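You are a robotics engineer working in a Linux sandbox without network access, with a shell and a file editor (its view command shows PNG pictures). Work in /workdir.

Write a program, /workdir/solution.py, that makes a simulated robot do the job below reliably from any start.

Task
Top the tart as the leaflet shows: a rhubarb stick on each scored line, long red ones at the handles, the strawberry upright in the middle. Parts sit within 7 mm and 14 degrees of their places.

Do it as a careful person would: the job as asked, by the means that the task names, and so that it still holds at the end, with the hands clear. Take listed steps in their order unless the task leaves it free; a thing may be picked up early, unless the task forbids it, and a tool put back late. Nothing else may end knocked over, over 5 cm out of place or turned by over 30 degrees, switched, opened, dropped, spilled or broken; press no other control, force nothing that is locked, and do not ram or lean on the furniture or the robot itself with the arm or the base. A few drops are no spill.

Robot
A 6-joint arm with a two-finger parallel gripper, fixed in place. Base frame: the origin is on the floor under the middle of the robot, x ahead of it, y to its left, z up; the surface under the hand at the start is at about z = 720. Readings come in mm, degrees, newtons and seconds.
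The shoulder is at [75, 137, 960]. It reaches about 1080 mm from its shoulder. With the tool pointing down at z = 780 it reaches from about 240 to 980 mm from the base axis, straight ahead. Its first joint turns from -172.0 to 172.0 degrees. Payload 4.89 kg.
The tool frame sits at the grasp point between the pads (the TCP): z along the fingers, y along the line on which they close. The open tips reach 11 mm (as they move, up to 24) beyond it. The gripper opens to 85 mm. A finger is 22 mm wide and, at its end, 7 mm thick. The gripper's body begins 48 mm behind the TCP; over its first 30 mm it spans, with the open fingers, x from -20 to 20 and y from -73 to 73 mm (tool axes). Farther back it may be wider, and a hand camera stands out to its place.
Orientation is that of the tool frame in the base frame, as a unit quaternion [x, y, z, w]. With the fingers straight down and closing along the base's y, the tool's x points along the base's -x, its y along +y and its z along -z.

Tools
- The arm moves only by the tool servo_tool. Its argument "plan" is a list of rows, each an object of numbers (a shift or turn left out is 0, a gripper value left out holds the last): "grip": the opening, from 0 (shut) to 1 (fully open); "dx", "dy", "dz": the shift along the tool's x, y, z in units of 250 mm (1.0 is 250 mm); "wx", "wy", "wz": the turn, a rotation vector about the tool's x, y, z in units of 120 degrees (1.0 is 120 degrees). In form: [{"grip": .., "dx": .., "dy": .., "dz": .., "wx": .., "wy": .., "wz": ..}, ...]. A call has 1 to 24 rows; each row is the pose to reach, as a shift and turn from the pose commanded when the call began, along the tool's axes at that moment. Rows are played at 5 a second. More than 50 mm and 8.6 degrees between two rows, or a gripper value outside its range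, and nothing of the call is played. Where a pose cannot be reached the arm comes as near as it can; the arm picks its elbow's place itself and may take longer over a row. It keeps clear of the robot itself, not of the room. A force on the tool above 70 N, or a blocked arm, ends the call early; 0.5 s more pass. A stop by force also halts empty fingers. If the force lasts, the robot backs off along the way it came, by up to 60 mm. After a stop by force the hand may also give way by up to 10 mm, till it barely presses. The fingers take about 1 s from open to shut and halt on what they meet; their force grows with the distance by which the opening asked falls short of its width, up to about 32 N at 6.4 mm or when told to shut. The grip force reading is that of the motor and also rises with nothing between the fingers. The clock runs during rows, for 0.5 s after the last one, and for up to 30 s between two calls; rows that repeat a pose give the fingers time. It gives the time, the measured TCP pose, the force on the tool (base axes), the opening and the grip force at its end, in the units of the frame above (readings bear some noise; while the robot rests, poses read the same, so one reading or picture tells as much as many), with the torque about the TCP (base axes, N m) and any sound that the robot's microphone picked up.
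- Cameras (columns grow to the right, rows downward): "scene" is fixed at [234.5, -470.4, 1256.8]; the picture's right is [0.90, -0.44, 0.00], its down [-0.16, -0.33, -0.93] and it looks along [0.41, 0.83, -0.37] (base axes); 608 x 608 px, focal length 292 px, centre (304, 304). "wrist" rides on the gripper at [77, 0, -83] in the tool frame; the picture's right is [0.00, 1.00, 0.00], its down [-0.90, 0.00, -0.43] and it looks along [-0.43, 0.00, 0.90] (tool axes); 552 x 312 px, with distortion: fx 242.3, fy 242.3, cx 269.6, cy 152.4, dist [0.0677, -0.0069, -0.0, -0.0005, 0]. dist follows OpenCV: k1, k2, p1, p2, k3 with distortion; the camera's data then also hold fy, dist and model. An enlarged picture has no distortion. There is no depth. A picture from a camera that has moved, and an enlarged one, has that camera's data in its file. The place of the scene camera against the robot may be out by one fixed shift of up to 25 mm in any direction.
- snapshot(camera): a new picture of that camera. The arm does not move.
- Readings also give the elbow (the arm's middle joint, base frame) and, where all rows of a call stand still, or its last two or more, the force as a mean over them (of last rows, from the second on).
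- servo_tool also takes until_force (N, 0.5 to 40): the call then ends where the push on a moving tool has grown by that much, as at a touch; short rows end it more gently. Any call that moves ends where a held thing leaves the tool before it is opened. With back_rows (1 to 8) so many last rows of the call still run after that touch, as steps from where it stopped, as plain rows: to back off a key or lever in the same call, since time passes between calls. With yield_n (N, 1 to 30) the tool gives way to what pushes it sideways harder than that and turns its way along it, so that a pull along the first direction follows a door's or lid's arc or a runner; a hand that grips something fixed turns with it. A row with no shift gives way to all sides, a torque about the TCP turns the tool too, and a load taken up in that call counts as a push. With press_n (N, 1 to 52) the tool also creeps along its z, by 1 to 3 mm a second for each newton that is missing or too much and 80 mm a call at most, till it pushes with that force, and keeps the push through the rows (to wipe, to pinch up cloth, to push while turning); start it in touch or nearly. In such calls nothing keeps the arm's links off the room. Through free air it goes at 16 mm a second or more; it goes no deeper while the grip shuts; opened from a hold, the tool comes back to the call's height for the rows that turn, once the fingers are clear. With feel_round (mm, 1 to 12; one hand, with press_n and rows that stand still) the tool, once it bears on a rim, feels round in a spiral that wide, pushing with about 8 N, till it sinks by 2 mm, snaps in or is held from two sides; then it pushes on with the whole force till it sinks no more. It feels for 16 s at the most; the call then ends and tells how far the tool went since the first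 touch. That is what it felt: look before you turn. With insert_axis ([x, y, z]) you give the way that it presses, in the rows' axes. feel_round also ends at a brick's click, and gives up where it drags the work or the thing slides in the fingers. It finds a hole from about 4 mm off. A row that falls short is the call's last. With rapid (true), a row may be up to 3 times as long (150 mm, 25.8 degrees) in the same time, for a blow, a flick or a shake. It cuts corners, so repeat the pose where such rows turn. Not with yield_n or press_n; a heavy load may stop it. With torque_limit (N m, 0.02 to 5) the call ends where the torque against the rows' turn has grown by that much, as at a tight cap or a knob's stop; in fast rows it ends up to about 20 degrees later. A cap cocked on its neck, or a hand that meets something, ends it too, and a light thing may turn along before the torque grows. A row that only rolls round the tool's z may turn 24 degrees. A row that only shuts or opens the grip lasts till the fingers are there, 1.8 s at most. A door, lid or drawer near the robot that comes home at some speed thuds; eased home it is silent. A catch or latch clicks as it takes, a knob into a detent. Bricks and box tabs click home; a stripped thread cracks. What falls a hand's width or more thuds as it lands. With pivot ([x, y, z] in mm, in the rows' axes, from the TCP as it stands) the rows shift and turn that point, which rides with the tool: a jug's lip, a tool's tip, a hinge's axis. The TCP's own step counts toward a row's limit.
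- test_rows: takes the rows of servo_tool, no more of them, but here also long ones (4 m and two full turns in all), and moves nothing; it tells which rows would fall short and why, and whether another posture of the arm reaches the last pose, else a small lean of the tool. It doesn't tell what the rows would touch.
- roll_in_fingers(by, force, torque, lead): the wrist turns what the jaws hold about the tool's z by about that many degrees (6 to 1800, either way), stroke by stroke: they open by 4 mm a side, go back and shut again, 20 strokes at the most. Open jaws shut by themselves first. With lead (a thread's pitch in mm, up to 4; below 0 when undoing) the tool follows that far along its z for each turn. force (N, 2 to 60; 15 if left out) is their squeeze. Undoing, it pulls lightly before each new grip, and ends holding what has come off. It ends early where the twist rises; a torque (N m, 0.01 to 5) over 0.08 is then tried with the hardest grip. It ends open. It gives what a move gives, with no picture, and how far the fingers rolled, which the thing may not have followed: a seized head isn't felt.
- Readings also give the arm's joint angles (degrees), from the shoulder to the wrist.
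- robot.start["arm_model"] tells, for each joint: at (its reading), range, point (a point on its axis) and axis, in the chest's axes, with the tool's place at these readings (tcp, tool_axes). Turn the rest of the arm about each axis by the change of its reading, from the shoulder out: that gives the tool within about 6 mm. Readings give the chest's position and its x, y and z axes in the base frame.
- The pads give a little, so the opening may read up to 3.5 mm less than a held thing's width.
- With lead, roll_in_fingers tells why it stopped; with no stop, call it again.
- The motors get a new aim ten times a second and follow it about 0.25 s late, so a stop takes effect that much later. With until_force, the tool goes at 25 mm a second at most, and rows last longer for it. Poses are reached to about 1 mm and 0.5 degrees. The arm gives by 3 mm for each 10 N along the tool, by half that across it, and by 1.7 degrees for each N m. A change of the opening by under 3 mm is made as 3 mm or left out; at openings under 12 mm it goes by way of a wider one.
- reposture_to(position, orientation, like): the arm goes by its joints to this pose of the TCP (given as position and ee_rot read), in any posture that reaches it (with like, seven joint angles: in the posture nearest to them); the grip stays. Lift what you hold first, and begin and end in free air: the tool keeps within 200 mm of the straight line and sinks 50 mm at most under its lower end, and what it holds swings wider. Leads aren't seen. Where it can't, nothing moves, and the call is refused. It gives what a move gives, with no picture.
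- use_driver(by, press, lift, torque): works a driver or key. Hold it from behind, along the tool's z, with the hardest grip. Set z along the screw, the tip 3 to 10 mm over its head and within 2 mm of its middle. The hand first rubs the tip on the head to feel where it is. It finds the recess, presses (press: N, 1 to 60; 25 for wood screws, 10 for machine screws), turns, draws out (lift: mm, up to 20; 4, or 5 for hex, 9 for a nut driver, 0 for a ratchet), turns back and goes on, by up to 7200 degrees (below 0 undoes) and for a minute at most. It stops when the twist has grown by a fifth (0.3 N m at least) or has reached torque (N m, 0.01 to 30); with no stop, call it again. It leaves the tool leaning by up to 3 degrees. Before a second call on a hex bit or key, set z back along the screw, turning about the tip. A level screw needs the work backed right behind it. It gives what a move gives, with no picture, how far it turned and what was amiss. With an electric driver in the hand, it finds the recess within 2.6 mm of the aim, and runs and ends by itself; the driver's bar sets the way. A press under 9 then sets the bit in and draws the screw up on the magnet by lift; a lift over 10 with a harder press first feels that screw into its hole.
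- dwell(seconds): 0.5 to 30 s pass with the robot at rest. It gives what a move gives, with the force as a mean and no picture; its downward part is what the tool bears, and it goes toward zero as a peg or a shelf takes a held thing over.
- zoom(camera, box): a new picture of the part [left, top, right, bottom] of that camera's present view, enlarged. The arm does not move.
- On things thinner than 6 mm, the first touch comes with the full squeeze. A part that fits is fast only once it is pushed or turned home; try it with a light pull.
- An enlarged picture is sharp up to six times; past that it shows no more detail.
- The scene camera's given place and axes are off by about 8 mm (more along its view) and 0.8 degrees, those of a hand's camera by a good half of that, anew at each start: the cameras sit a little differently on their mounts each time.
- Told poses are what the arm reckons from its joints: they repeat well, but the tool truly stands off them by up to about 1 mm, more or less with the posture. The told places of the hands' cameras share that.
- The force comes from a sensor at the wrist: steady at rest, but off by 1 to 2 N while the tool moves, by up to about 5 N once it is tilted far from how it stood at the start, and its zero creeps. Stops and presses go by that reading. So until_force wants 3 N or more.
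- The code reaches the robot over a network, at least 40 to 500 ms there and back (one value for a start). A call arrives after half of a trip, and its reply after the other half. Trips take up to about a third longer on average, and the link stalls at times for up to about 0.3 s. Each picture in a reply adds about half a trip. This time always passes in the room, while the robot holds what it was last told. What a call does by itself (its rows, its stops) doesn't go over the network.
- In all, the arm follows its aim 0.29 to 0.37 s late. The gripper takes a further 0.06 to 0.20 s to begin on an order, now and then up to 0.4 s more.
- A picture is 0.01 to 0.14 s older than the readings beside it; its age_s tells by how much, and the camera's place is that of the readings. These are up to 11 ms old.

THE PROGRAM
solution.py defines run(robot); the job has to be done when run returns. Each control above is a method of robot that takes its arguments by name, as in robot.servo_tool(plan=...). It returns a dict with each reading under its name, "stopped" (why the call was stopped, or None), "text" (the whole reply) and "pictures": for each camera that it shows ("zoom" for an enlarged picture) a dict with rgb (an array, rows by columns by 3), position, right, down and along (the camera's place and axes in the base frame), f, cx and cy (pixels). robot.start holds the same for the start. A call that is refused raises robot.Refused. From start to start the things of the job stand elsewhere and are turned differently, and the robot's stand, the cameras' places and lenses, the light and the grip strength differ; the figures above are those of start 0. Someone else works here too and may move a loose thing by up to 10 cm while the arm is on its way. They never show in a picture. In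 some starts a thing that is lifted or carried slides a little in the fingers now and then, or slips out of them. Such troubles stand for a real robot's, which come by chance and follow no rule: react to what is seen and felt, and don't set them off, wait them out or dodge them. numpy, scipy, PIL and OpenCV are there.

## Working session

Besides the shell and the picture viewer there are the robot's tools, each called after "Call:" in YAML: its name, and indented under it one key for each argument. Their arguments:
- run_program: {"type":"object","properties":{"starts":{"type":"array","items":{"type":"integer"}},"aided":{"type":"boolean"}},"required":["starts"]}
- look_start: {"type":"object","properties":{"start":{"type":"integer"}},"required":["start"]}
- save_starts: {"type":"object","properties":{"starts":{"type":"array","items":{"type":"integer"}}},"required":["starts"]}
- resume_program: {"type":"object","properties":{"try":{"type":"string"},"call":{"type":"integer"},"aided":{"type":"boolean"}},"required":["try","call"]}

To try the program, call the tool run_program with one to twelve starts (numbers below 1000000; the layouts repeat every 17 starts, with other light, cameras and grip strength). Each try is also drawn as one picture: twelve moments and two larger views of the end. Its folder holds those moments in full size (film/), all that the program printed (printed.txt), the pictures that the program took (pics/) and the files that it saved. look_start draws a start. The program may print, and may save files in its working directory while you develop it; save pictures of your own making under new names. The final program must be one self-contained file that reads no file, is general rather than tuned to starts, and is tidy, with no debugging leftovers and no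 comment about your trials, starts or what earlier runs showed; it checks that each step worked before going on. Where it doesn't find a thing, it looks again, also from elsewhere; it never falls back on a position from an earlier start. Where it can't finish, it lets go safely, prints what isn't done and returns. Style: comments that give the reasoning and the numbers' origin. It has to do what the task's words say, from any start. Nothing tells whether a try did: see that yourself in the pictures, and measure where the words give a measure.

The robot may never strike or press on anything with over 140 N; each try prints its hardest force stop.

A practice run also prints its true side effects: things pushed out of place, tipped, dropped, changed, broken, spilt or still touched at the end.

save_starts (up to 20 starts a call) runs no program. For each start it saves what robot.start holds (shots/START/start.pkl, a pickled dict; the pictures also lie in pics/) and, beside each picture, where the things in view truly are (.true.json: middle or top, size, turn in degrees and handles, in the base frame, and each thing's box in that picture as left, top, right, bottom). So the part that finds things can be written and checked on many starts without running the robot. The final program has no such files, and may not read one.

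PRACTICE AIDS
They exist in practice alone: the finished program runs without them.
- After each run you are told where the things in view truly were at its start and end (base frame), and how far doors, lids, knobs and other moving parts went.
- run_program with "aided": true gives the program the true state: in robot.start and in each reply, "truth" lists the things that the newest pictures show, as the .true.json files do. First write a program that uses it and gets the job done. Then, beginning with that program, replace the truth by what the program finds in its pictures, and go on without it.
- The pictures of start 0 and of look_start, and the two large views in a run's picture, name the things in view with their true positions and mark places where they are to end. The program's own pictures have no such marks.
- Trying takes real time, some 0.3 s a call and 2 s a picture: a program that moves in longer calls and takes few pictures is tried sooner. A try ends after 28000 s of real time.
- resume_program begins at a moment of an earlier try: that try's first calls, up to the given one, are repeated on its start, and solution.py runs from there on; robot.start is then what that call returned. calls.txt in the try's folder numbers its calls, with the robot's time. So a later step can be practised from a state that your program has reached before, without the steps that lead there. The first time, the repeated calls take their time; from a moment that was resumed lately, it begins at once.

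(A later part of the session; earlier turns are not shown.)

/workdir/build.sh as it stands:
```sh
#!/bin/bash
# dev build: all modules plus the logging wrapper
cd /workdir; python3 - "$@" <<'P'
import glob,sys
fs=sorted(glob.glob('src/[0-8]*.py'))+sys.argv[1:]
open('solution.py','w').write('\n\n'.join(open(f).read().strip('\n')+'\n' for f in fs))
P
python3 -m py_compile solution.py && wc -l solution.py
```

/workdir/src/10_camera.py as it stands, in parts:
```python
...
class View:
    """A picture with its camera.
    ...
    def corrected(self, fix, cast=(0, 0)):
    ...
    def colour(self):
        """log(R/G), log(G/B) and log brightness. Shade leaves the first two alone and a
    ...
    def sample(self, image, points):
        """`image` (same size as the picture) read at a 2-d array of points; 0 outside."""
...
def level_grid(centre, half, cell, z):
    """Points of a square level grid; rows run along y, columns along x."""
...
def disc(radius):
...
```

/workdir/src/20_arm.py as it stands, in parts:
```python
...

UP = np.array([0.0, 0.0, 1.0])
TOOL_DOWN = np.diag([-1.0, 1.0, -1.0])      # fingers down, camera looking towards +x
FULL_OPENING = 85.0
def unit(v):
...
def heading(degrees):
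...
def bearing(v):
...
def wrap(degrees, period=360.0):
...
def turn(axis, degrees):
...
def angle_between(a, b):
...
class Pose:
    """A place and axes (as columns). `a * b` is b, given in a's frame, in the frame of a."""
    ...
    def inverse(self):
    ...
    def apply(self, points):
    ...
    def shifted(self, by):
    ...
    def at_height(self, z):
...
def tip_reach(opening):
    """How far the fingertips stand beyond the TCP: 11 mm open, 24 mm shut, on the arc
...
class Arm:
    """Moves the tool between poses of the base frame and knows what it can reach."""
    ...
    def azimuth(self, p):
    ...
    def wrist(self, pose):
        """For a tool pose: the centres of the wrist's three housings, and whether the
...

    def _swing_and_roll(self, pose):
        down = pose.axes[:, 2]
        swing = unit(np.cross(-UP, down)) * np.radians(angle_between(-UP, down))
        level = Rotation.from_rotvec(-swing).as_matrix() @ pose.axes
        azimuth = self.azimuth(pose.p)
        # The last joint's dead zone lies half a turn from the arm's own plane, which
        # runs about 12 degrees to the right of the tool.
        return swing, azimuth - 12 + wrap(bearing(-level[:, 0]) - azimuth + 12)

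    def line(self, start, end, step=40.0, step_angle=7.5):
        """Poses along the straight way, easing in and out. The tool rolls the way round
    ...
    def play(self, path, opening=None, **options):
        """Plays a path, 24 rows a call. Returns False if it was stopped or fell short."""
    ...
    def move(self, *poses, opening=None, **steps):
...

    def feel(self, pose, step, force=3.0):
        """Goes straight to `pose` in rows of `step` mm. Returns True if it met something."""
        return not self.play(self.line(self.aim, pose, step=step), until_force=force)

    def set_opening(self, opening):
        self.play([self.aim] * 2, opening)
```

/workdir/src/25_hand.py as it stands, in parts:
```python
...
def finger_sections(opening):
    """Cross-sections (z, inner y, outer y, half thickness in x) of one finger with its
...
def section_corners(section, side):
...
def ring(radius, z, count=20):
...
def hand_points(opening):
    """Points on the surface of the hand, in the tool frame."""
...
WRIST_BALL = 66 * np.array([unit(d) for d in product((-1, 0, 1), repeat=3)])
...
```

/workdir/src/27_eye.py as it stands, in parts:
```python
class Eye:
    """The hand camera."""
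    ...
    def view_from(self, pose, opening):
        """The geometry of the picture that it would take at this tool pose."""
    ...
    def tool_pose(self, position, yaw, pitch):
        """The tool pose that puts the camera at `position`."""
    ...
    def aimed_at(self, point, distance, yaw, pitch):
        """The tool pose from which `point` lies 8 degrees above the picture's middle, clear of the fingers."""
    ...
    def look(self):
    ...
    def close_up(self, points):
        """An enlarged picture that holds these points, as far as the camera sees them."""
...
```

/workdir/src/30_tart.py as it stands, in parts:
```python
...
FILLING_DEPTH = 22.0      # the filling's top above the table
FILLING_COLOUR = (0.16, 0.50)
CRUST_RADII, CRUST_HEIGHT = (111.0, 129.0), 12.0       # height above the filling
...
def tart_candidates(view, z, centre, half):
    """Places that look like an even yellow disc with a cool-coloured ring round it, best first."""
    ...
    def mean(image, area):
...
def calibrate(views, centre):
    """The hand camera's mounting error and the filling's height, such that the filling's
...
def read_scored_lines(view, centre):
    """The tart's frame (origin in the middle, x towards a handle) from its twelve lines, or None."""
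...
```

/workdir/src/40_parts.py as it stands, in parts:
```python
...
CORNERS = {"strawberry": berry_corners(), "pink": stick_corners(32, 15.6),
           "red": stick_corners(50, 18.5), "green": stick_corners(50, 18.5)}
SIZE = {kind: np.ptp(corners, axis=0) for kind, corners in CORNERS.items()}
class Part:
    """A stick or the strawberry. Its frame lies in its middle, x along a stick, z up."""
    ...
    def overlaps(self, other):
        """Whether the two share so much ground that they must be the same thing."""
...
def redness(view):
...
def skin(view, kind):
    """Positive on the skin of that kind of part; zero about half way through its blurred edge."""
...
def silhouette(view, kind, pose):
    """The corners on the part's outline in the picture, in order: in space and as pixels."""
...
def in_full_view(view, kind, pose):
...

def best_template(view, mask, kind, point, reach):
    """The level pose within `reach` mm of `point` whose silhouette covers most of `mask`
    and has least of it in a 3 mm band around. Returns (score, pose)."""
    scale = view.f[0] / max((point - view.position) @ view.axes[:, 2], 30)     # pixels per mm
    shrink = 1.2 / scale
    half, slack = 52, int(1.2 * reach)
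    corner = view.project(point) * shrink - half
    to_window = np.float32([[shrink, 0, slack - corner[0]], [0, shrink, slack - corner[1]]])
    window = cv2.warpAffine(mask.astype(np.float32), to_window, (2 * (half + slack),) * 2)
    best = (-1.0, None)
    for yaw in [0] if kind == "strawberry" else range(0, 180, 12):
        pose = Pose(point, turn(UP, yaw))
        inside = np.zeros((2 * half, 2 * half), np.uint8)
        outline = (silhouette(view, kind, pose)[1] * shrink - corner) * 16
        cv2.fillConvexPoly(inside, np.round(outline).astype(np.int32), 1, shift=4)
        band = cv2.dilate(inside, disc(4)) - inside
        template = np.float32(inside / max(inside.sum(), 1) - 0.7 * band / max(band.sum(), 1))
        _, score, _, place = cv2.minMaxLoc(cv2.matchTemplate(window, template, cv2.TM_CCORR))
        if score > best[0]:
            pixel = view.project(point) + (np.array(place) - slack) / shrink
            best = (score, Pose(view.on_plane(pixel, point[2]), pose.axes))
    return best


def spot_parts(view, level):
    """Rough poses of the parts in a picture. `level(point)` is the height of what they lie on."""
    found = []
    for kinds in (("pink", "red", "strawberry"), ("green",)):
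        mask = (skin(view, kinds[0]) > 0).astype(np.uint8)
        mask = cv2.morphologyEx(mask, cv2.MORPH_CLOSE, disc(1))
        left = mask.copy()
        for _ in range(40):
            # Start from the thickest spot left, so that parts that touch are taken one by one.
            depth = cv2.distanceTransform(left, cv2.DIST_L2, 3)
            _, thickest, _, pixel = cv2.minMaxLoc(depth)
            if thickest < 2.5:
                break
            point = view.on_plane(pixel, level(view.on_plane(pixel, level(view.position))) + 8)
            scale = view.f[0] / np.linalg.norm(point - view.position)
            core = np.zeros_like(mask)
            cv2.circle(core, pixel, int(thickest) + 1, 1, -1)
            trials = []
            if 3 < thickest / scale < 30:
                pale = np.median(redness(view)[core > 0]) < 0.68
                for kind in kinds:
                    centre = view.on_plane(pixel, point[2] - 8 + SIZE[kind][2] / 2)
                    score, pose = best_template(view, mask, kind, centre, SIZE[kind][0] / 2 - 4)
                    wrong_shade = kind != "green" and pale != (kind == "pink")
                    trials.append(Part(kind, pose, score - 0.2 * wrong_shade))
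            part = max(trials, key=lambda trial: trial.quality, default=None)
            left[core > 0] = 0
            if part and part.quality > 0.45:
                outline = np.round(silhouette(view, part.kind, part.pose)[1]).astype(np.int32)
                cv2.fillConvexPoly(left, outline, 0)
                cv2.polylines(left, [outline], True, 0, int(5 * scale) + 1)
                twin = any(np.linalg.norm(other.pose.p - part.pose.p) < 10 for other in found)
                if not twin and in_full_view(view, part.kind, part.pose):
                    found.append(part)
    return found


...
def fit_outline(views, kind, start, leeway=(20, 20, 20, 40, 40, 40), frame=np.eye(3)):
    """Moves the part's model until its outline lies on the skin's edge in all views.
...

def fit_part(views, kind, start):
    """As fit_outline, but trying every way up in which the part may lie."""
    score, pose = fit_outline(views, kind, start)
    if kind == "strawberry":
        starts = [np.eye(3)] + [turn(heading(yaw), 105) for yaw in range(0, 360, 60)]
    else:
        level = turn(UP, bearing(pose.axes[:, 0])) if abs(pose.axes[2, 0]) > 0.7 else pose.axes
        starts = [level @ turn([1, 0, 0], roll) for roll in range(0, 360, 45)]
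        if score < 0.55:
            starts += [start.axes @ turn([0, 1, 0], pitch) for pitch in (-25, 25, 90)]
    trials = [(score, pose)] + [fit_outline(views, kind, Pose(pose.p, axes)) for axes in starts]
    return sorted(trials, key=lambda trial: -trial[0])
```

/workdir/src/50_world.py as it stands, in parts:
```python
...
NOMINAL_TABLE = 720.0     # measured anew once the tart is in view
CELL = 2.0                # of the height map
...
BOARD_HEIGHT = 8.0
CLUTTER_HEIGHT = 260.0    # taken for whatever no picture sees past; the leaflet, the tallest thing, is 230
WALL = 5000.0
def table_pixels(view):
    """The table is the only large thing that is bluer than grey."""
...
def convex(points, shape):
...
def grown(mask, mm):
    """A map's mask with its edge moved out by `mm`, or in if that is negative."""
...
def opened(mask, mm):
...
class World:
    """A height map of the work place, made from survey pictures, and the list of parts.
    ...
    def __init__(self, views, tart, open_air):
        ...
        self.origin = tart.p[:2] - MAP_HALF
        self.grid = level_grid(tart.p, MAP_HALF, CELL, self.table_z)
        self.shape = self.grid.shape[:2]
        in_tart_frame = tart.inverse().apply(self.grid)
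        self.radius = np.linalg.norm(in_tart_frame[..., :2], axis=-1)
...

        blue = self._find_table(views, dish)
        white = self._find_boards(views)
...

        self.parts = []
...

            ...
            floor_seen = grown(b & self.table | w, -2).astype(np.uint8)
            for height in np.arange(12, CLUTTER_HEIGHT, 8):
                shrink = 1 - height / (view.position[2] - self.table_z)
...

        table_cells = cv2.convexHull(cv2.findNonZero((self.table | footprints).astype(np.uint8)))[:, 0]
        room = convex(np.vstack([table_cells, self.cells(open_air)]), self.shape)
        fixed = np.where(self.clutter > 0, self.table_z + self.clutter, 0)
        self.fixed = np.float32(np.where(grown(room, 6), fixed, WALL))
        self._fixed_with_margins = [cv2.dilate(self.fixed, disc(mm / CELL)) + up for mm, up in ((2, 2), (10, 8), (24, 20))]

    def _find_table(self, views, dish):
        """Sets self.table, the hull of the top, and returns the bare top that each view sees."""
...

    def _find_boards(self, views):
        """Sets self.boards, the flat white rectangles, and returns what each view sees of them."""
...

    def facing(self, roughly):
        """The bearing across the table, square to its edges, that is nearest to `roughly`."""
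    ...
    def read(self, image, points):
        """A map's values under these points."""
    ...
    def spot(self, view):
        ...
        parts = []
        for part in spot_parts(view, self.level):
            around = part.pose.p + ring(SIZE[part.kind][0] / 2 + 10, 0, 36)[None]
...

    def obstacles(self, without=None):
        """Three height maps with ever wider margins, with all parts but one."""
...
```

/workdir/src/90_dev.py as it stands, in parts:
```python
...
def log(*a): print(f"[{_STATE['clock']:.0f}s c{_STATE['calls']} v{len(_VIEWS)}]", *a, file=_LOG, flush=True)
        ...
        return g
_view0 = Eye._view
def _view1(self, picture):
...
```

View /workdir/tmp/a.png

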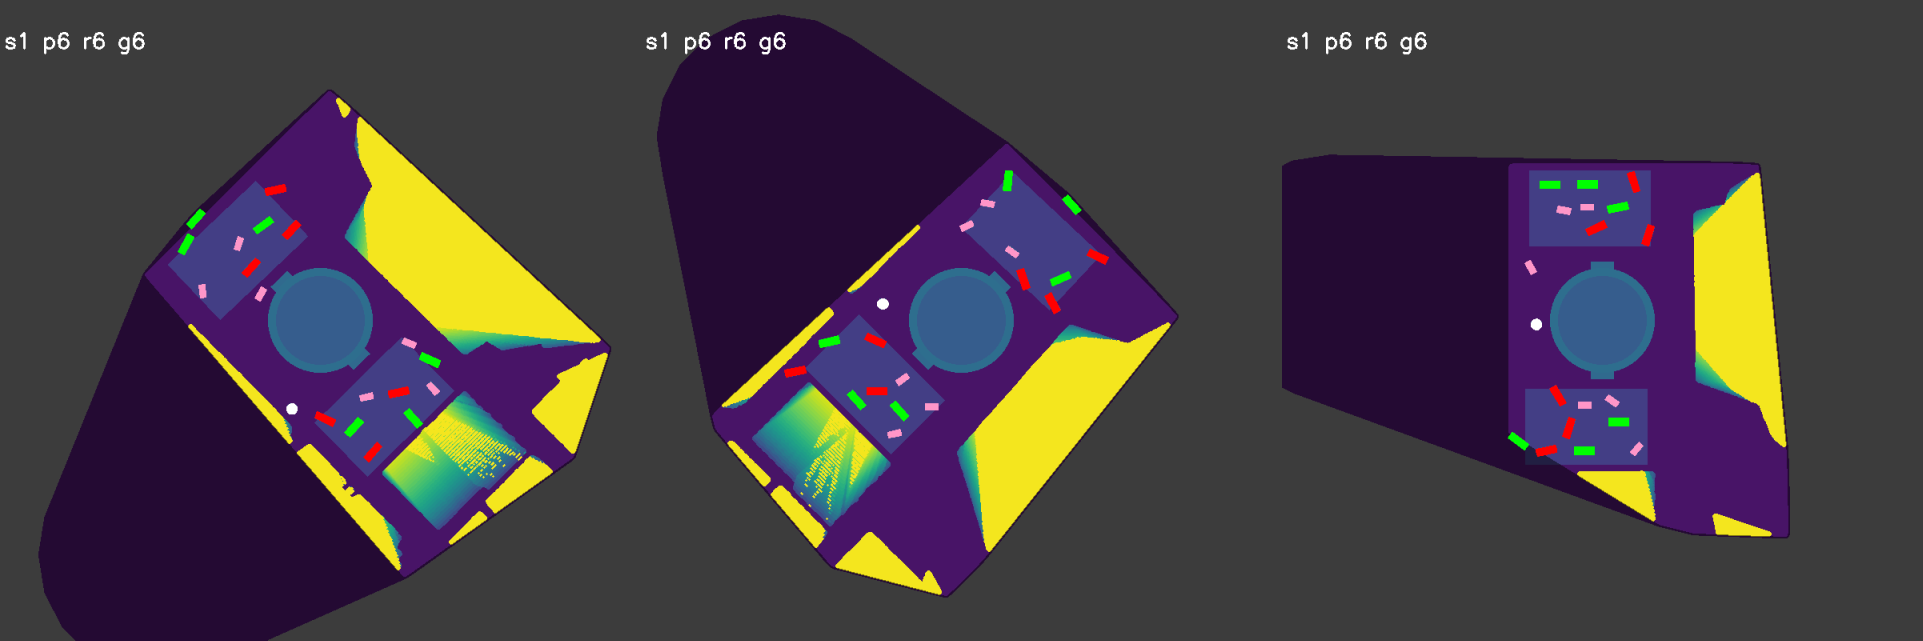

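View /workdir/tmp/b.png

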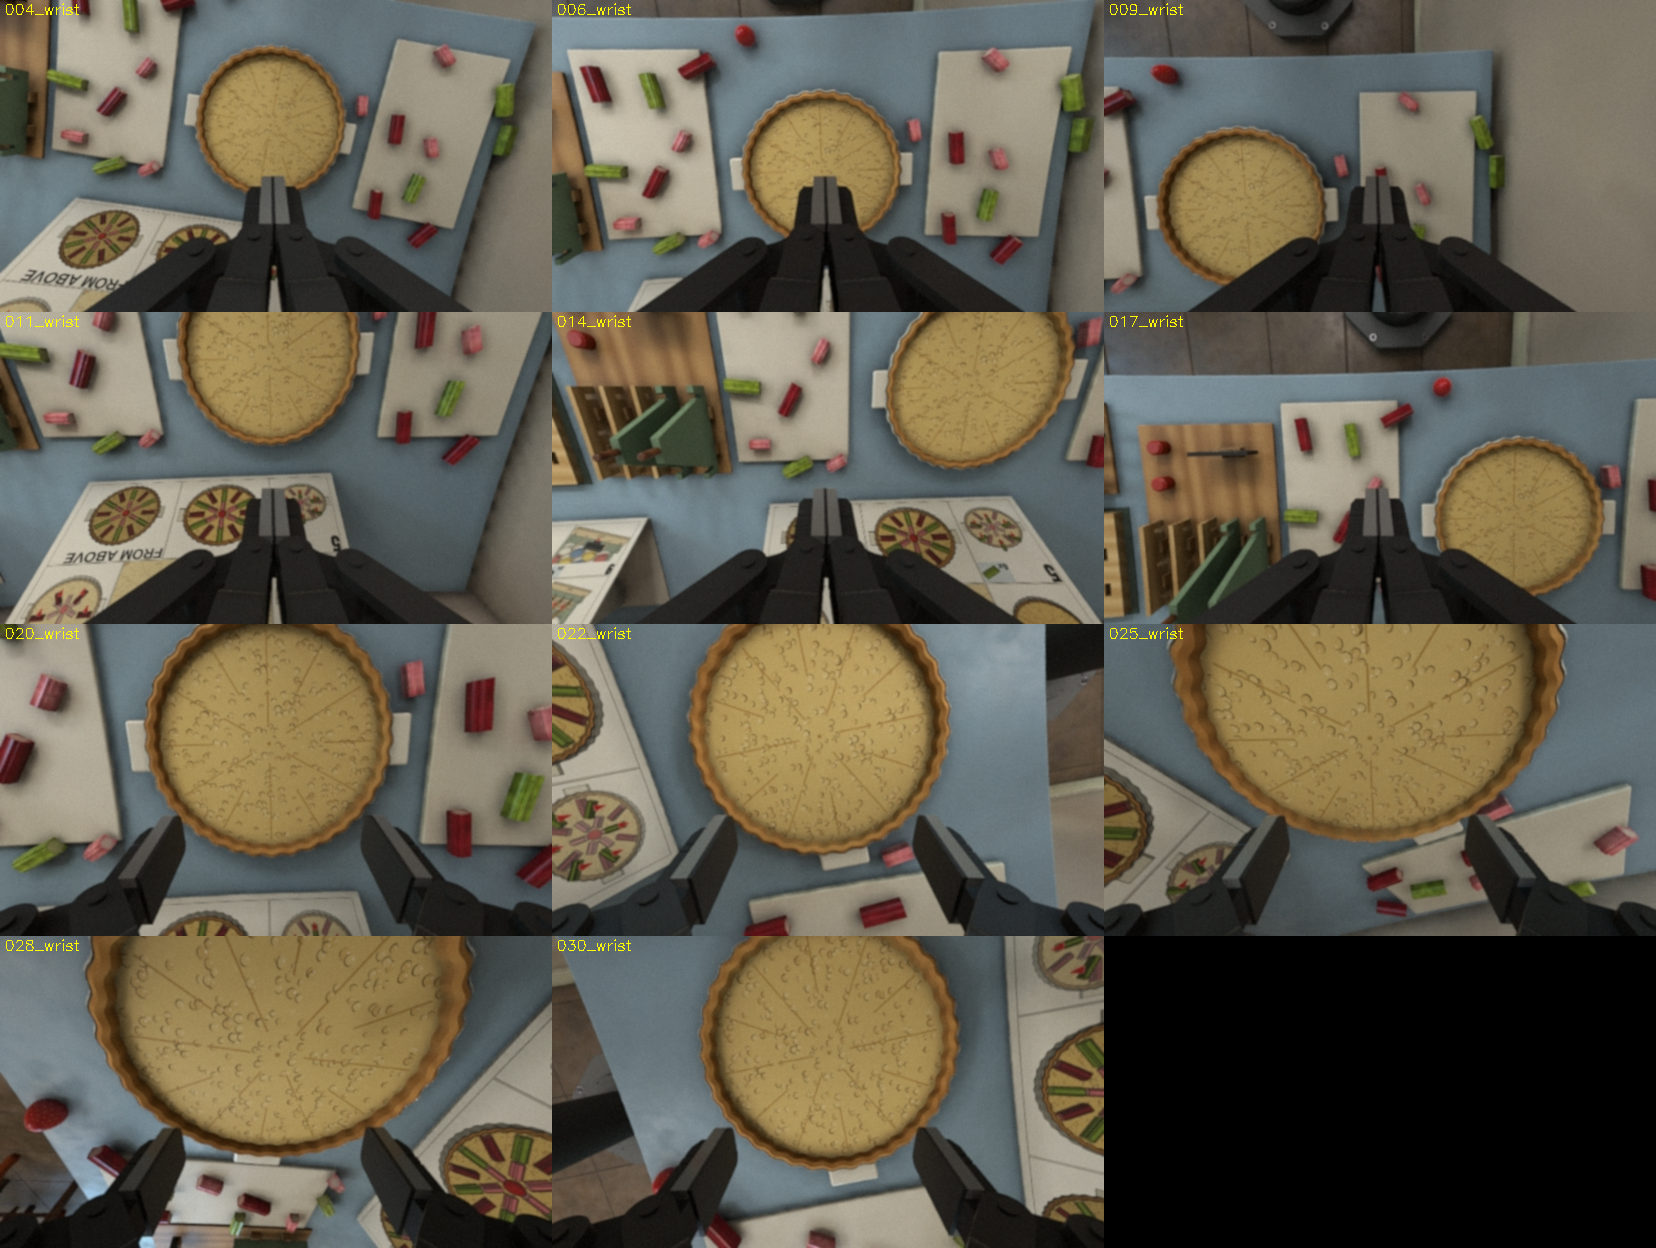

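```bash
cd /workdir && python3 - <<'E'
s=open('src/50_world.py').read()
a=s.index("    def _find_table"); b=s.index("    def _find_boards")
s=s[:a]+'''    def _find_table(self, views, dish, robot):
        """Sets self.table, the hull of the top, and returns the bare top that each view sees."""
        blue = [view.sample(table_pixels(view), self.grid) > 0.5 for view in views]
        looked = np.sum([view.sample(view.clear, self.grid) > 0.5 for view in views], 0)
        agreed = opened(np.sum(blue, 0) > 0.55 * looked, 4)
        _, pieces = cv2.connectedComponents((grown(agreed, 8) | dish).astype(np.uint8))
        top = agreed & (pieces == pieces[dish][0]) | dish
        # The room's floor mirrors the sky in places. That is cut off along the table's front
        # edge, which is the longest straight piece of the outline on the robot's side.
        edge = self.grid[top & ~grown(top, -2)] - self.tart.p
        lines = []
        for yaw in bearing(self.tart.p - robot) + np.arange(-45, 45, 0.25):
            counts, limits = np.histogram(edge @ heading(yaw), np.arange(-600, -140, 2))
            counts = counts[1:] + counts[:-1]
            lines.append((counts.max(), yaw, limits[counts.argmax()]))
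        count, yaw, front = max(lines)
        if count * CELL > 350 and len(views) > 1:
            top &= (self.grid - self.tart.p) @ heading(yaw) > front
        self.table = convex(cv2.findNonZero(top.astype(np.uint8)), self.shape)
        return blue

'''+s[b:]
s=s.replace("blue = self._find_table(views, dish)","blue = self._find_table(views, dish, open_air.mean(0))")
s=s.replace("np.arange(12, CLUTTER_HEIGHT, 8)","np.arange(12, CLUTTER_HEIGHT, 4)")
s=s.replace('''        table_cells = cv2.convexHull(cv2.findNonZero((self.table | footprints).astype(np.uint8)))[:, 0]
''','''        # The table's rounded edge and the shade in the gap behind it take up at least 6 mm.
        table_cells = cv2.convexHull(cv2.findNonZero((grown(self.table, 6) | grown(footprints, 2)).astype(np.uint8)))[:, 0]
''').replace("np.where(grown(room, 6), fixed, WALL)","np.where(room, fixed, WALL)")
s=s.replace("for part in spot_parts(view, self.level):","for part in spot_parts(view, self.level, [part for part in self.parts if part.placed]):")
s=s.replace('''    def obstacles(self''','''    def observe(self, view):
        """Brings the list of loose parts up to date with a newer picture."""
        spotted = self.spot(view)
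        for old in [part for part in self.parts if not part.placed]:
            same = [new for new in spotted if old.overlaps(new) and (old.kind == "green") == (new.kind == "green")]
            if same:
                new = max(same, key=lambda part: part.quality)
                spotted.remove(new)
                if new.quality > min(old.quality - 0.1, 0.7):
                    old.kind, old.pose, old.quality = new.kind, new.pose, new.quality
            elif in_full_view(view, old.kind, old.pose) and cover(view, old.kind, old.pose) < 0.4:
                self.parts.remove(old)
        self.parts += [new for new in spotted if not any(old.overlaps(new) for old in self.parts)]

    def free_spots(self, without, count=3):
        """Places on a board or the table with level, empty ground round them, far from anything tall."""
        heights = self.obstacles(without)[0]
        level = cv2.morphologyEx(heights, cv2.MORPH_GRADIENT, disc(1)) == 0
        free = level & self.table & self.known & (self.radius > 150) & (heights < self.table_z + BOARD_HEIGHT + 2)
        room, headroom = (CELL * cv2.distanceTransform(mask.astype(np.uint8), cv2.DIST_L2, 5) for mask in (free, self.fixed == 0))
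        score = np.where(room > 30, np.minimum(room, 48) + 0.15 * np.minimum(headroom, 160) - 0.03 * self.radius, -np.inf)
        spots = []
        while len(spots) < count and np.isfinite(score.max()):
            spot = self.grid.reshape(-1, 3)[score.argmax()]
            spots.append(np.r_[spot[:2], self.level(spot)])
            score[np.linalg.norm(self.grid - spot, axis=-1) < 90] = -np.inf
        return spots

    def obstacles(self''')
open('src/50_world.py','w').write(s)

s=open('src/40_parts.py').read()
s=s.replace('''def best_template(''','''def cover(view, kind, pose):
    """The share of the part's silhouette that shows its colour."""
    inside = np.zeros((view.height, view.width), np.uint8)
    cv2.fillConvexPoly(inside, np.round(silhouette(view, kind, pose)[1]).astype(np.int32), 1)
    return ((skin(view, kind) > 0) & (inside > 0)).sum() / max(inside.sum(), 1)


def best_template(''')
s=s.replace('''def spot_parts(view, level):
    """Rough poses of the parts in a picture. `level(point)` is the height of what they lie on."""
    found = []
''','''def spot_parts(view, level, known):
    """Rough poses of the parts in a picture, other than the `known` ones. `level(point)` is
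    the height of what they lie on."""
    def rub_out(mask, part, margin):
        outline = np.round(np.clip(silhouette(view, part.kind, part.pose)[1], -9999, 9999)).astype(np.int32)
        scale = view.f[0] / np.linalg.norm(part.pose.p - view.position)
        cv2.fillConvexPoly(mask, outline, 0)
        cv2.polylines(mask, [outline], True, 0, int(2 * margin * scale) + 1)

    found = []
''')
s=s.replace('''        left = mask.copy()
''','''        for part in known:
            rub_out(mask, part, 1.5)
        left = mask.copy()
''')
s=s.replace('''                outline = np.round(silhouette(view, part.kind, part.pose)[1]).astype(np.int32)
                cv2.fillConvexPoly(left, outline, 0)
                cv2.polylines(left, [outline], True, 0, int(5 * scale) + 1)
''','''                rub_out(left, part, 2.5)
''')
s=s.replace('''                pale = np.median(redness(view)[core > 0]) < 0.68
''','''                # Pink reads about 0.45 and red 1.2, or as little as 0.6 where it gleams.
                darkness = np.clip((np.percentile(redness(view)[core > 0], 70) - 0.55) / 0.35, 0, 1)
''').replace('''                    wrong_shade = kind != "green" and pale != (kind == "pink")
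''','''                    wrong_shade = {"green": 0, "pink": darkness}.get(kind, 1 - darkness)
''')
open('src/40_parts.py','w').write(s)
E
cat > src/60_plan.py <<'E'
# --------------------------------------------------------------------------- planning

STAND_OFF = 42.0      # above a grip or a place: clears the 29 mm strawberry
X_AXIS, Y_AXIS = np.eye(3)[:2]


def resting(kind, axes, ground):
    """The pose of a part with these axes that lies on the point `ground`."""
    return Pose(ground - (CORNERS[kind] @ axes.T)[:, 2].min() * UP, axes)


class Grip:
    """One way of taking a part: the tool's pose, the width between the pads, the opening
    with which the fingers come, and the direction from which they come."""

    def __init__(self, part, tool, width, opening, down, cost):
        self.tool, self.width, self.opening, self.cost = tool, width, opening, cost
        self.above = tool.shifted(-STAND_OFF * down)
        self.in_hand = tool.inverse() * part.pose


def grips(part):
    """Grips by the sides, by the ends, or by back and underside, with the tool leaning about
    the line on which the fingers close. Deep, centred and upright ones cost least."""
    axes = part.pose.axes
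    if part.kind != "strawberry":
        ways = [(sign * axes[:, i], SIZE[part.kind][i], i) for i in range(3) for sign in (1, -1)]
    elif axes[2, 2] > 0.9:
        ways = [(heading(yaw), SIZE[part.kind][1], 1) for yaw in range(0, 360, 30)]
    else:
        ways = [(sign * unit(np.cross(UP, axes[:, 2])), SIZE[part.kind][1], 1) for sign in (1, -1)]
    for closing, width, i in ways:
        if abs(closing[2]) > 0.6:
            continue
        down = unit(closing * closing[2] - UP)
        upright = np.column_stack([np.cross(closing, down), closing, down])
        square = np.degrees(np.arctan2(-axes[:, 2] @ upright[:, 0], -axes[:, 2] @ down))
        # How far the tips go past the part's middle, and how far the pads sit off it sideways.
        if part.kind == "strawberry":
            depths, offsets, slacks = (11.5, 9, 6, 3), (0, -4, 4), (20, 10)
        elif i == 0:
            depths, offsets, slacks = (5.8, 3, 0.5, -2), (0, -4, 4), (12, 7)
        else:
            far = SIZE[part.kind][0] / 2 - 9
            depths, offsets, slacks = (5.8, 3.6, 1.5), (0, -far / 2, far / 2, -far, far), (12, 7)
        for pitch in {*range(-60, 61, 10), round(float(np.clip(square, -60, 60)), 1)}:
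            tool = upright @ turn(Y_AXIS, pitch)
            lean = angle_between(tool[:, 2], -UP)
            for depth, offset, slack in product(depths, offsets, slacks):
                place = part.pose.p + tool @ [offset, 0, depth - tip_reach(width)]
                cost = 0.03 * lean + 0.2 * (depths[0] - depth) + 0.08 * abs(offset) + 0.15 * (slacks[0] - slack)
                yield Grip(part, Pose(place, tool), width, width + slack, down, cost)


class Plan:
    """A grip, and the pose in which the part is then set down: in its slot, or on a free spot."""

    def __init__(self, grip, goal, final, cost):
        self.grip, self.goal, self.final, self.cost = grip, goal, final, cost


class Planner:
    """Finds grips, places and ways that keep the hand clear, with one part left out of the map."""

    def __init__(self, arm, world, part=None):
        self.arm, self.world, self.part = arm, world, part
        self.maps = world.obstacles(part)

    def room(self, pose, opening, load=None):
        """0 if the hand can't be there; 1 to 3 for the widest margin that it keeps."""
        housings, reachable = self.arm.wrist(pose)
        if not reachable:
            return 0
        points = hand_points(round(opening)) if load is None else np.vstack([hand_points(round(opening)), load])
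        points = np.vstack([pose.apply(points), *(housings[:, None] + WRIST_BALL)])
        for margins, heights in enumerate(self.maps):
            if (self.world.read(heights, points) > points[:, 2]).any():
                return margins
        return 3

    def _cramp(self, tool, above, *openings):
        """The cost of working at this pose for want of room."""
        least = 3
        for pose, opening in [(tool, opening) for opening in openings] + [(above, openings[0])]:
            least = min(least, self.room(pose, opening))
            if not least:
                return np.inf
        return 1.2 * (least == 1)

    def _roll(self, a, b):
        return 0.002 * abs(self.arm.swing_and_roll(a)[1] - self.arm.swing_and_roll(b)[1])

    def plan(self, slot):
        """The cheapest way to bring the part into `slot`, or else nearer to it: onto a free
        spot and, as far as the wrist allows, turned right way up. None if it can't be taken."""
        part, berry = self.part, self.part.kind == "strawberry"
        spots = self.world.free_spots(part)
        aims = []                                   # (cost, in its slot, poses that differ only in place and yaw)
        if slot is not None:
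            yaws = range(0, 360, 30 if berry else 180)
            aims.append((0, True, [Pose(slot.p, turn(UP, yaw) @ slot.axes) for yaw in yaws]))
        for roll, cost in [(0, 8)] if berry else [(0, 8), (90, 16), (-90, 16), (180, 24)]:
            poses = [resting(part.kind, turn(UP, yaw) @ turn(X_AXIS, roll), spot)
                     for spot in spots for yaw in range(0, 360, 30)]
            aims += [(cost, False, poses)] * bool(poses)

        options = []
        for grip in grips(part):
            to_tool = grip.in_hand.inverse()
            tips = to_tool.apply(section_corners(finger_sections(grip.width)[0], 1))
            for cost, final, poses in aims:
                lean = angle_between(poses[0].axes @ to_tool.axes[:, 2], -UP)
                lowest = (tips @ poses[0].axes.T)[:, 2].min() - (CORNERS[part.kind] @ poses[0].axes.T)[:, 2].min()
                # On the tart there is room for the fingers only at a stick's sides.
                by_the_sides = berry or abs(to_tool.axes[1, 1]) > 0.9
                if lean < (32 if final and not berry else 62) and lowest > 1 and (by_the_sides or not final):
                    options.append((grip.cost + cost + 0.04 * lean, grip, final, poses))
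        options.sort(key=lambda option: option[0])

        best, at_pick = Plan(None, None, False, np.inf), {}
        for cost, grip, final, poses in options:
            if cost > best.cost - 0.05:
                break
            if grip not in at_pick:
                at_pick[grip] = self._cramp(grip.tool, grip.above, grip.opening, grip.width)
                if np.isfinite(at_pick[grip]):
                    at_pick[grip] += self._roll(self.arm.aim, grip.tool)
            cost += at_pick[grip]
            for goal in poses if cost < best.cost else ():
                tool = goal * grip.in_hand.inverse()
                total = cost + self._roll(grip.tool, tool)
                if total < best.cost:
                    total += self._cramp(tool, tool.shifted(STAND_OFF * UP), grip.width + 7, grip.width)
                if total < best.cost:
                    best = Plan(grip, goal, final, total)
        return best if best.grip else None

    def route(self, goal, opening, load=None):
        """A path to `goal` with as much room as can be had: straight, or by way of poses above
        the two ends or nearer to the tart, over which the air is free. None if there is none."""
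        start, hub = self.arm.aim, self.world.tart.p + 200 * UP

        def exits(pose):
            inward = (hub - pose.p) * [1, 1, 0]
            inward *= min(1, 130 / max(np.linalg.norm(inward), 1))
            raised = pose.shifted(45 * UP)
            return [[], [raised], [pose.shifted(inward + 30 * UP)], [raised, Pose(hub, pose.axes)],
                    [pose.at_height(max(raised.p[2], self.world.table_z + CLUTTER_HEIGHT + 60))]]

        @lru_cache(maxsize=None)
        def leg(a, b):
            rising = a is start and np.allclose(a.p[:2], b.p[:2]) and np.allclose(a.axes, b.axes) and b.p[2] > a.p[2]
            cost = 0.0
            for pose in self.arm.line(a, b, step=14, step_angle=5):
                # Straight up is always free, since nothing overhangs.
                cost += 0 if rising and self.arm.wrist(pose)[1] else (np.inf, 4, 0.7, 0)[self.room(pose, opening, load)]
                if cost == np.inf:
                    return cost, []
            path = self.arm.line(a, b, step=20 if cost > 3 else 40)
            return cost + len(path), path

        best = (np.inf, None)
        for out, back in product(exits(start), exits(goal)):
            stops = [start, *out, *back[::-1], goal]
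            if sum(np.linalg.norm(a.p - b.p) / 40 + 1 for a, b in zip(stops, stops[1:])) < best[0]:
                legs = [leg(a, b) for a, b in zip(stops, stops[1:])]
                total = sum(cost for cost, _ in legs)
                if total < best[0]:
                    best = (total, [pose for _, path in legs for pose in path])
        return best[1]
E
sed -i 's/_swing_and_roll/swing_and_roll/g' src/20_arm.py
cat > src/70_job.py <<'E'
# --------------------------------------------------------------------------- the job

class Stuck(Exception):
    """The job can't be carried on."""


class Slot:
    """Where one part belongs."""

    def __init__(self, tart, kind, angle, radius):
        self.kind, self.angle = kind, angle
        self.pose = resting(kind, turn(UP, angle) @ tart.axes, tart.apply(radius * heading(angle)))
        self.part = None
        self.tries = 0

    def error(self, pose):
        """How far a part in this pose is from its place: mm and degrees."""
        off = self.pose.inverse() * pose
        twist = 0 if self.kind == "strawberry" else wrap(bearing(off.axes[:, 0]), 180)
        return np.linalg.norm(off.p), np.hypot(twist, angle_between(off.axes[:, 2], UP))


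def leaflet_slots(tart):
    """In the leaflet's order. The radii are the middles of the scored lines; 0 degrees is at a handle."""
    rings = (("pink", 30, 37.0), ("red", 0, 82.5), ("green", 30, 82.5))
    return [Slot(tart, "strawberry", 0, 0)] + [Slot(tart, kind, first + 60 * k, radius)
                                               for kind, first, radius in rings for k in range(6)]


def with_margin(part, mm):
    return np.vstack([part.corners + offset for offset in ring(mm, 0, 8)])


class Job:
    def __init__(self, robot):
        self.robot = robot
        self.arm = Arm(robot)
        self.eye = Eye(self.arm)
        self.world = None
        self.slots = []
        self.open_air = np.vstack([self.arm.shoulder + ring(300, 0), self.arm.pose.p + ring(120, 0)])

    # ---- getting about

    def go(self, pose, opening, part=None, in_hand=None):
        """Travels to `pose`, holding `part` if `in_hand` is given. Returns whether it got there."""
        planner = Planner(self.arm, self.world, part if in_hand else None)
        load = in_hand.apply(CORNERS[part.kind]) if in_hand else None
        path = planner.route(pose, max(opening, self.arm.opening), load)
        if path is None:
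            log('  no route to', pose.p)
        return path is not None and self.arm.play(path, None if in_hand else opening)

    def look_down_on(self, point, distance, opening=0.0):
        """A picture with `point` near its middle, from as straight above as the room allows, or None."""
        planner = Planner(self.arm, self.world)
        inward = unit((self.world.tart.p - point) * [1, 1, 0])
        choices = product((0, 50, 100), (15, 5, -5, -15), (1, 0.8), (0, -35, 35))
        for shift, pitch, scale, turn_by in sorted(choices, key=lambda c: c[0] / 4 - c[1] - 60 * c[2] + abs(c[3]) / 2):
            pose = self.eye.aimed_at(point + shift * inward, scale * distance, self.facing + turn_by, pitch)
            if planner.room(pose, opening) == 3 and self.go(pose, opening):
                return self.eye.look()
        return None

    # ---- the first look round

    def find_tart(self):
        arm, eye = self.arm, self.eye
        ahead = np.array([300.0, 0.0, NOMINAL_TABLE + FILLING_DEPTH])
        places = tart_candidates(View(self.robot.start["pictures"]["scene"]), ahead[2], ahead, 900)
        arm.move(arm.aim.at_height(max(arm.aim.p[2], 1030)), opening=0)
        for place in places:
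            yaw = arm.azimuth(place)
            arm.move(eye.tool_pose(place + 420 * UP - 50 * heading(yaw), yaw, 16))
            view = eye.look()
            for centre in tart_candidates(view, place[2], place, 300):
                return view, centre
        raise Stuck("the tart was not found")

    def survey_points(self):
        """Two rows along the table, which is where the boards and the parts are."""
        across, along = heading(self.facing), heading(self.facing + 90)
        return [self.world.tart.p + a * across + b * along
                for a, b in ((-90, 0), (-110, 220), (90, 200), (110, 0), (80, -240), (-70, -430), (-110, -220))]

    def survey(self):
        """Finds the tart, maps the table, and measures the camera's mounting and the tart's frame."""
        arm, eye = self.arm, self.eye
        view, centre = self.find_tart()
        filling = level_grid(centre, 60, 3, centre[2])
        clear = view.sample(view.clear, filling) > 0.99
        eye.cast = [np.median(view.sample(view.colour[i], filling)[clear]) - FILLING_COLOUR[i] for i in (0, 1)]
        views = [view.corrected(None, eye.cast)]
        self.world = World(views, Pose(centre, np.eye(3)), self.open_air)
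        self.facing = self.world.facing(arm.azimuth(centre))
        for number, point in enumerate(self.survey_points()):
            views += filter(None, [self.look_down_on(point, 360)])
            if number in (0, 3, 6):                   # each new map frees the way to the next views
                self.world = World(views, self.world.tart, self.open_air)

        planner, close = Planner(arm, self.world), []
        for turn_by, distance, pitch in ((-95, 250, 15), (-80, 190, -15), (0, 200, -15), (60, 190, -15), (80, 250, 15), (0, 260, 15)):
            poses = [eye.aimed_at(centre, distance + more, self.facing + turn_by, pitch + less)
                     for more, less in ((0, 0), (30, 0), (30, -0.5 * pitch), (60, -pitch))]
            pose = next((pose for pose in poses if planner.room(pose, FULL_OPENING) == 3), None)
            if pose and self.go(pose, FULL_OPENING):
                close.append(eye.look())
        eye.fix, centre[2], rms = calibrate(close, centre)
        tart = read_scored_lines(close[-1].corrected(eye.fix, eye.cast), centre)
        log('calibrated', eye.fix[:3], np.degrees(eye.fix[3:]).round(2).tolist(), round(rms, 2), len(close), 'tart', tart.p, bearing(tart.axes[:, 0]))
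        self.world = World([view.corrected(eye.fix, eye.cast) for view in views], tart, self.open_air)
        self.slots = leaflet_slots(tart)
        log('parts', {k: sum(p.kind == k for p in self.world.parts) for k in CORNERS})

    # ---- taking a part

    def side_view(self, part, yaw, opening):
        """A close picture of the part from about 30 degrees to one side of where the camera
        will stand for the grip, or None."""
        planner, choices = Planner(self.arm, self.world, part), []
        for turn_by, pitch, side, height in product((0, -45, 45, -90, 90, 180), (0, -20, 20), (1, -1), (170, 220)):
            sight = side * 0.55 * heading(yaw + turn_by + 90) + np.tan(np.radians(pitch - 11)) * heading(yaw + turn_by)
            camera = part.pose.p + height * (UP + sight)
            rays = np.linspace(part.corners + 3 * UP, camera, 50)
            hidden = (self.world.read(planner.maps[0], rays) > rays[..., 2] + 1).any(0).mean()
            cost = (0.01 * abs(turn_by) + 0.03 * abs(pitch) + 0.01 * height + 8 * hidden
                    + 0.002 * np.linalg.norm(camera - self.world.tart.p))
            choices.append((cost, self.eye.tool_pose(camera, yaw + turn_by, pitch)))
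        for _, pose in sorted(choices, key=lambda choice: choice[0]):
            if (planner.room(pose, opening) == 3 and in_full_view(self.eye.view_from(pose, opening), part.kind, part.pose)
                    and self.go(pose, opening)):
                return self.eye.close_up(with_margin(part, 32))
        return None

    def measure(self, part, views):
        """Fits the part to its close pictures. Returns False if they don't show it in one place."""
        score, part.pose = settle(views, part.kind, part.pose, self.world.level)
        log('  fit', part.kind, len(views), round(score, 2), _desc(part.pose), _truth(part))
        return score > 0.45

    def approach(self, part, slot):
        """Looks at the part from two sides and ends above it. Returns the plan, or None if
        the part isn't there as it was thought to be, or can't be taken."""
        kind, views = part.kind, []
        plan = Planner(self.arm, self.world, part).plan(slot)
        yaw = self.arm.swing_and_roll(plan.grip.tool)[1] if plan else self.facing
        views += filter(None, [self.side_view(part, yaw, plan.grip.opening if plan else 30)])
        if not views:
            return None
        self.world.observe(views[0])
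        if part not in self.world.parts or part.kind != kind or not self.measure(part, views):
            return None
        for _ in range(4):
            plan = Planner(self.arm, self.world, part).plan(slot)
            if plan is None:
                log('  no plan')
                return None
            off = self.arm.aim.inverse() * plan.grip.above
            if len(views) > 1 and np.linalg.norm(off.p) < 12 and Rotation.from_matrix(off.axes).magnitude() < 0.25:
                return plan
            if not self.go(plan.grip.above, plan.grip.opening):
                return None
            views.append(self.eye.close_up(with_margin(part, 14)))
            if not self.measure(part, views):
                return None
        return None

    def holds(self, grip):
        return self.arm.opening > self.arm.asked_opening + 0.5 and abs(self.arm.opening - grip.width) < 3.5

    def take(self, part, grip):
        """Closes on the part and lifts it. Returns whether it is in the hand."""
        arm = self.arm
        if abs(arm.opening - grip.opening) > 2:
            arm.set_opening(grip.opening)
        lined_up = grip.tool.shifted(0.65 * (grip.above.p - grip.tool.p))
        if arm.feel([(lined_up, 5), (grip.tool, 4)], 5) and np.linalg.norm(arm.pose.p - grip.tool.p) > 2:
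            log('  blocked on the way down', arm.pose.p - grip.tool.p)
            arm.move(grip.above)
            return False
        if part.kind == "strawberry":
            # It bruises under a firm grip; 1.6 mm under its width the pads press with 3 to 4 N.
            arm.set_opening(grip.width + 1.6)
            arm.set_opening(grip.width - 1.6)
        else:
            arm.set_opening(grip.width - 5)
        log('  gripped', arm.opening, arm.reading['grip_force'], 'width', round(grip.width, 1), arm.reading['force'])
        if not self.holds(grip):
            arm.set_opening(grip.opening)
            arm.move(grip.above)
            return False
        return arm.move(arm.aim.shifted(grip.above.p - grip.tool.p), step=15) and self.holds(grip)

    # ---- setting it down

    def set_down(self, part, plan):
        """Carries the part to its goal and lets go. Returns False if it was lost on the way."""
        arm, grip, in_hand = self.arm, plan.grip, plan.grip.in_hand
        above = (plan.goal * in_hand.inverse()).shifted(STAND_OFF * UP)
        if not self.go(above, grip.width, part, in_hand) or not self.holds(grip):
            return False
        part.pose = arm.pose * in_hand
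        view = self.eye.close_up(with_margin(part, 14))
        # The pads fix its place across them and two of its turns; it can slide and swing between them.
        score, pose = fit_outline([view], part.kind, part.pose, (5, 0.5, 0.5, 0.3, 2, 0.3), arm.pose.axes)
        seen = arm.pose.inverse() * pose
        log('  in hand', round(score, 2), seen.p - in_hand.p, Rotation.from_matrix(seen.axes @ in_hand.axes.T).as_rotvec(degrees=True), _truth(part, arm.pose))
        if score > 0.4:
            in_hand = Pose(seen.p * [1, 0, 1], in_hand.axes)
        tool = plan.goal * in_hand.inverse()
        stops = [(tool.shifted(25 * UP), 5), (tool.shifted(4 * UP), 3.5), (tool.shifted(-4 * UP), 0.8)]
        touched = arm.feel(stops, 3)
        log('  touch', touched, arm.pose.p - tool.p)
        if touched and arm.pose.p[2] > tool.p[2] + 2.5:
            touched = arm.feel([(tool.shifted(-4 * UP), 0.8)], 3)
            log('  touch again', touched, arm.pose.p - tool.p)
        part.pose = plan.goal
        arm.set_opening(grip.width + (10 if part.kind == "strawberry" else 7))
        arm.move(arm.aim.shifted((STAND_OFF + 6) * UP), step=15)
        return True

    def check(self, slot, views):
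        """Whether these pictures show the slot's part in its place."""
        part = slot.part
        score, pose = settle(views, part.kind, part.pose, self.world.level)
        mm, degrees = slot.error(pose)
        log('  check', slot.kind, slot.angle, round(score, 2), 'off', round(mm, 1), round(degrees, 1), _truth(Part(part.kind, pose)))
        part.pose = pose
        part.placed = score > 0.45 and mm < 4 and degrees < 8
        if not part.placed:
            slot.part = None
        return part.placed

    # ---- the work

    def look_round(self, point):
        view = self.look_down_on(point, 300)
        if view:
            self.world.observe(view)

    def work_on(self, slot):
        loose = [part for part in self.world.parts if not part.placed]
        strays = [part for part in loose if self.world.read(self.world.radius, part.pose.p) < CRUST_RADII[1]]
        wanted = [part for part in loose if part.kind == slot.kind]
        if not strays and not wanted:
            for point in self.survey_points():
                self.look_round(point)
            return
        part = min(strays or wanted, key=lambda part: 200 * part.failures - 300 * part.quality + np.linalg.norm(part.pose.p - slot.pose.p))
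        log('slot', slot.kind, slot.angle, 'try', slot.tries, 'part', part.kind, part.pose.p, round(part.quality, 2))
        where = part.pose.p
        plan = self.approach(part, slot.pose if part.kind == slot.kind else None)
        if plan:
            log('  plan', 'final' if plan.final else 'stage', round(plan.cost, 1), 'w', round(plan.grip.width), round(plan.grip.opening), 'lean',
                round(angle_between(plan.grip.tool.axes[:, 2], -UP)), 'in hand', plan.grip.in_hand.p, 'goal', _desc(plan.goal))
        if not plan or not self.take(part, plan.grip):
            part.failures += 1
            self.look_round(where)
        elif not self.set_down(part, plan):
            log('  lost at', self.arm.pose.p, self.arm.opening)
            if self.holds(plan.grip):
                raise Stuck("no way")
            self.world.parts.remove(part)
            self.look_round(self.arm.pose.at_height(self.world.table_z).p)
        elif plan.final:
            slot.part = part
            self.check(slot, [self.eye.close_up(with_margin(part, 14))])

    def run(self):
        self.survey()
        while slot := next((slot for slot in self.slots if not slot.part and slot.tries < 8), None):
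            slot.tries += 1
            self.work_on(slot)
        self.look_down_on(self.world.tart.p, 260, FULL_OPENING)
        print("not done:", [(slot.kind, slot.angle) for slot in self.slots if not slot.part])


def run(robot):
    Job(robot).run()
E
python3 - <<'E'
s=open('/workdir/src/20_arm.py').read()
a=s.index("    def feel("); b=s.index("    def set_opening")
s=s[:a]+'''    def feel(self, stops, force):
        """Goes through (pose, mm a row) stops till it meets that force. Returns True if it did."""
        path = []
        for pose, step in stops:
            path += self.line(path[-1] if path else self.aim, pose, step=step, step_angle=4)
        return not self.play(path, until_force=force)

'''+s[b:]
open('/workdir/src/20_arm.py','w').write(s)
s=open('/workdir/src/40_parts.py').read()
a=s.index("def fit_part(")
s=s[:a]+'''def resting(kind, axes, ground):
    """The pose of a part with these axes that lies on the point `ground`."""
    return Pose(ground - (CORNERS[kind] @ axes.T)[:, 2].min() * UP, axes)


def settle(views, kind, start, level):
    """The part's pose from close pictures, and how well it fits. Most parts lie flat and right
    way up, so that is tried first; any other pose has to fit clearly better."""
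    def flat(roll, near):
        axes = turn(UP, bearing(near.axes[:, 0])) @ turn(X_AXIS, roll)
        ground = np.r_[near.p[:2], level(near.p)]
        return fit_outline(views, kind, resting(kind, axes, ground), (20, 20, 0.03, 0.03, 0.03, 40))

    score, pose = flat(0, start)
    trials = [(score + 0.08, pose)]
    if score < 0.85:
        _, free = fit_outline(views, kind, start)
        if kind == "strawberry":
            starts = [free.axes] + [turn(heading(yaw), 105) for yaw in range(0, 360, 60)]
        else:
            for roll in (0, 90, 180, 270):
                score, pose = flat(roll, free)
                trials.append((score + (0.08 if roll == 0 else 0.03), pose))
            square = turn(UP, bearing(free.axes[:, 0]))
            starts = [free.axes @ turn(X_AXIS, roll) for roll in range(0, 360, 45)]
            starts += [square @ turn(Y_AXIS, pitch) for pitch in (-22, 22, 90)]
        trials += [fit_outline(views, kind, Pose(free.p, axes)) for axes in starts]
    return max(trials, key=lambda trial: trial[0])
'''
open('/workdir/src/40_parts.py','w').write(s)
s=open('/workdir/src/60_plan.py').read()
a=s.index("X_AXIS, Y_AXIS"); b=s.index("class Grip")
s=s[:a]+"\n\n"+s[b:]
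open('/workdir/src/60_plan.py','w').write(s)
s=open('/workdir/src/20_arm.py').read()
s=s.replace("UP = np.array([0.0, 0.0, 1.0])","X_AXIS, Y_AXIS, UP = np.eye(3)")
open('/workdir/src/20_arm.py','w').write(s)
s=open('/workdir/src/90_dev.py').read()
s=s.replace("_view0 = Eye._view",'''def _desc(p): return f"{p.p.round(1)} y{bearing(p.axes[:,0]):.0f} p{np.degrees(np.arcsin(np.clip(p.axes[2,0],-1,1))):.0f} r{np.degrees(np.arctan2(p.axes[2,1],p.axes[2,2])):.0f}"
def _truth(part, tool=None):
    T = _STATE['truth']; T = T['things'] if isinstance(T, dict) else T
    T = [t for t in T or [] if part.kind in t['name']]
    if not T: return ''
    t = min(T, key=lambda t: np.linalg.norm(part.pose.p - t['centre'])); e = t['centre'] - part.pose.p
    if tool is not None: e = e @ tool.axes
    return f"| TRUE d{e} dyaw {wrap(t['yaw'] - bearing(part.pose.axes[:, 0]), 180):.0f} tilt {t.get('tilt')}"
_view0 = Eye._view''')
open('/workdir/src/90_dev.py','w').write(s)
E
./build.sh src/90_dev.py; python3 t_world.py runs/009*
```

```text
1412 solution.py
runs/009_start13 [459.95 586.29 742.28] 134.81452846735968 43.33627700805664 9.478071212768555
   long red rhubarb stick [469.0, 344.0, 736.0] 0 -> red 9.4 0.81
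   long green rhubarb stick [730.0, 487.0, 733.0] 17 -> green 6.2 0.71
   short pink rhubarb stick [679.0, 530.0, 735.0] 29 -> pink 7.4 0.73
  truths 16 median err 2.2 minq 0.7147419452667236 extra [('pink', [165.0, 659.0, 736.0], np.float32(0.87)), ('strawberry', [389.0, 365.0, 735.0], np.float32(0.82)), ('pink', [256.0, 778.0, 736.0], np.float32(0.87))]
runs/009_start15 [ 516.6 -459.2  742.2] 44.893585718535654 -47.166915893554695 11.120847463607788
   long green rhubarb stick [187.0, -513.0, 735.0] 19 -> green 7.0 0.81
  truths 16 median err 1.3 minq 0.7526428 extra [('pink', [582.0, -167.0, 736.0], np.float32(0.89)), ('strawberry', [320.0, -418.0, 735.0], np.float32(0.86)), ('pink', [644.0, -288.0, 736.0], np.float32(0.88))]
runs/009_start5 [ 740.61 -109.2   742.42] 89.91012148200761 -0.8394393920898331 9.06391954421997
   long red rhubarb stick [629.0, -294.0, 736.0] 0 -> red 8.5 0.84
   long green rhubarb stick [532.0, -412.0, 733.0] 11 -> green 5.0 0.85
  truths 16 median err 1.5 minq 0.7686695456504822 extra [('pink', [703.0, 174.0, 736.0], np.float32(0.89)), ('pink', [645.0, 166.0, 736.0], np.float32(0.86)), ('strawberry', [576.0, -120.0, 735.0], np.float32(0.85))]
```

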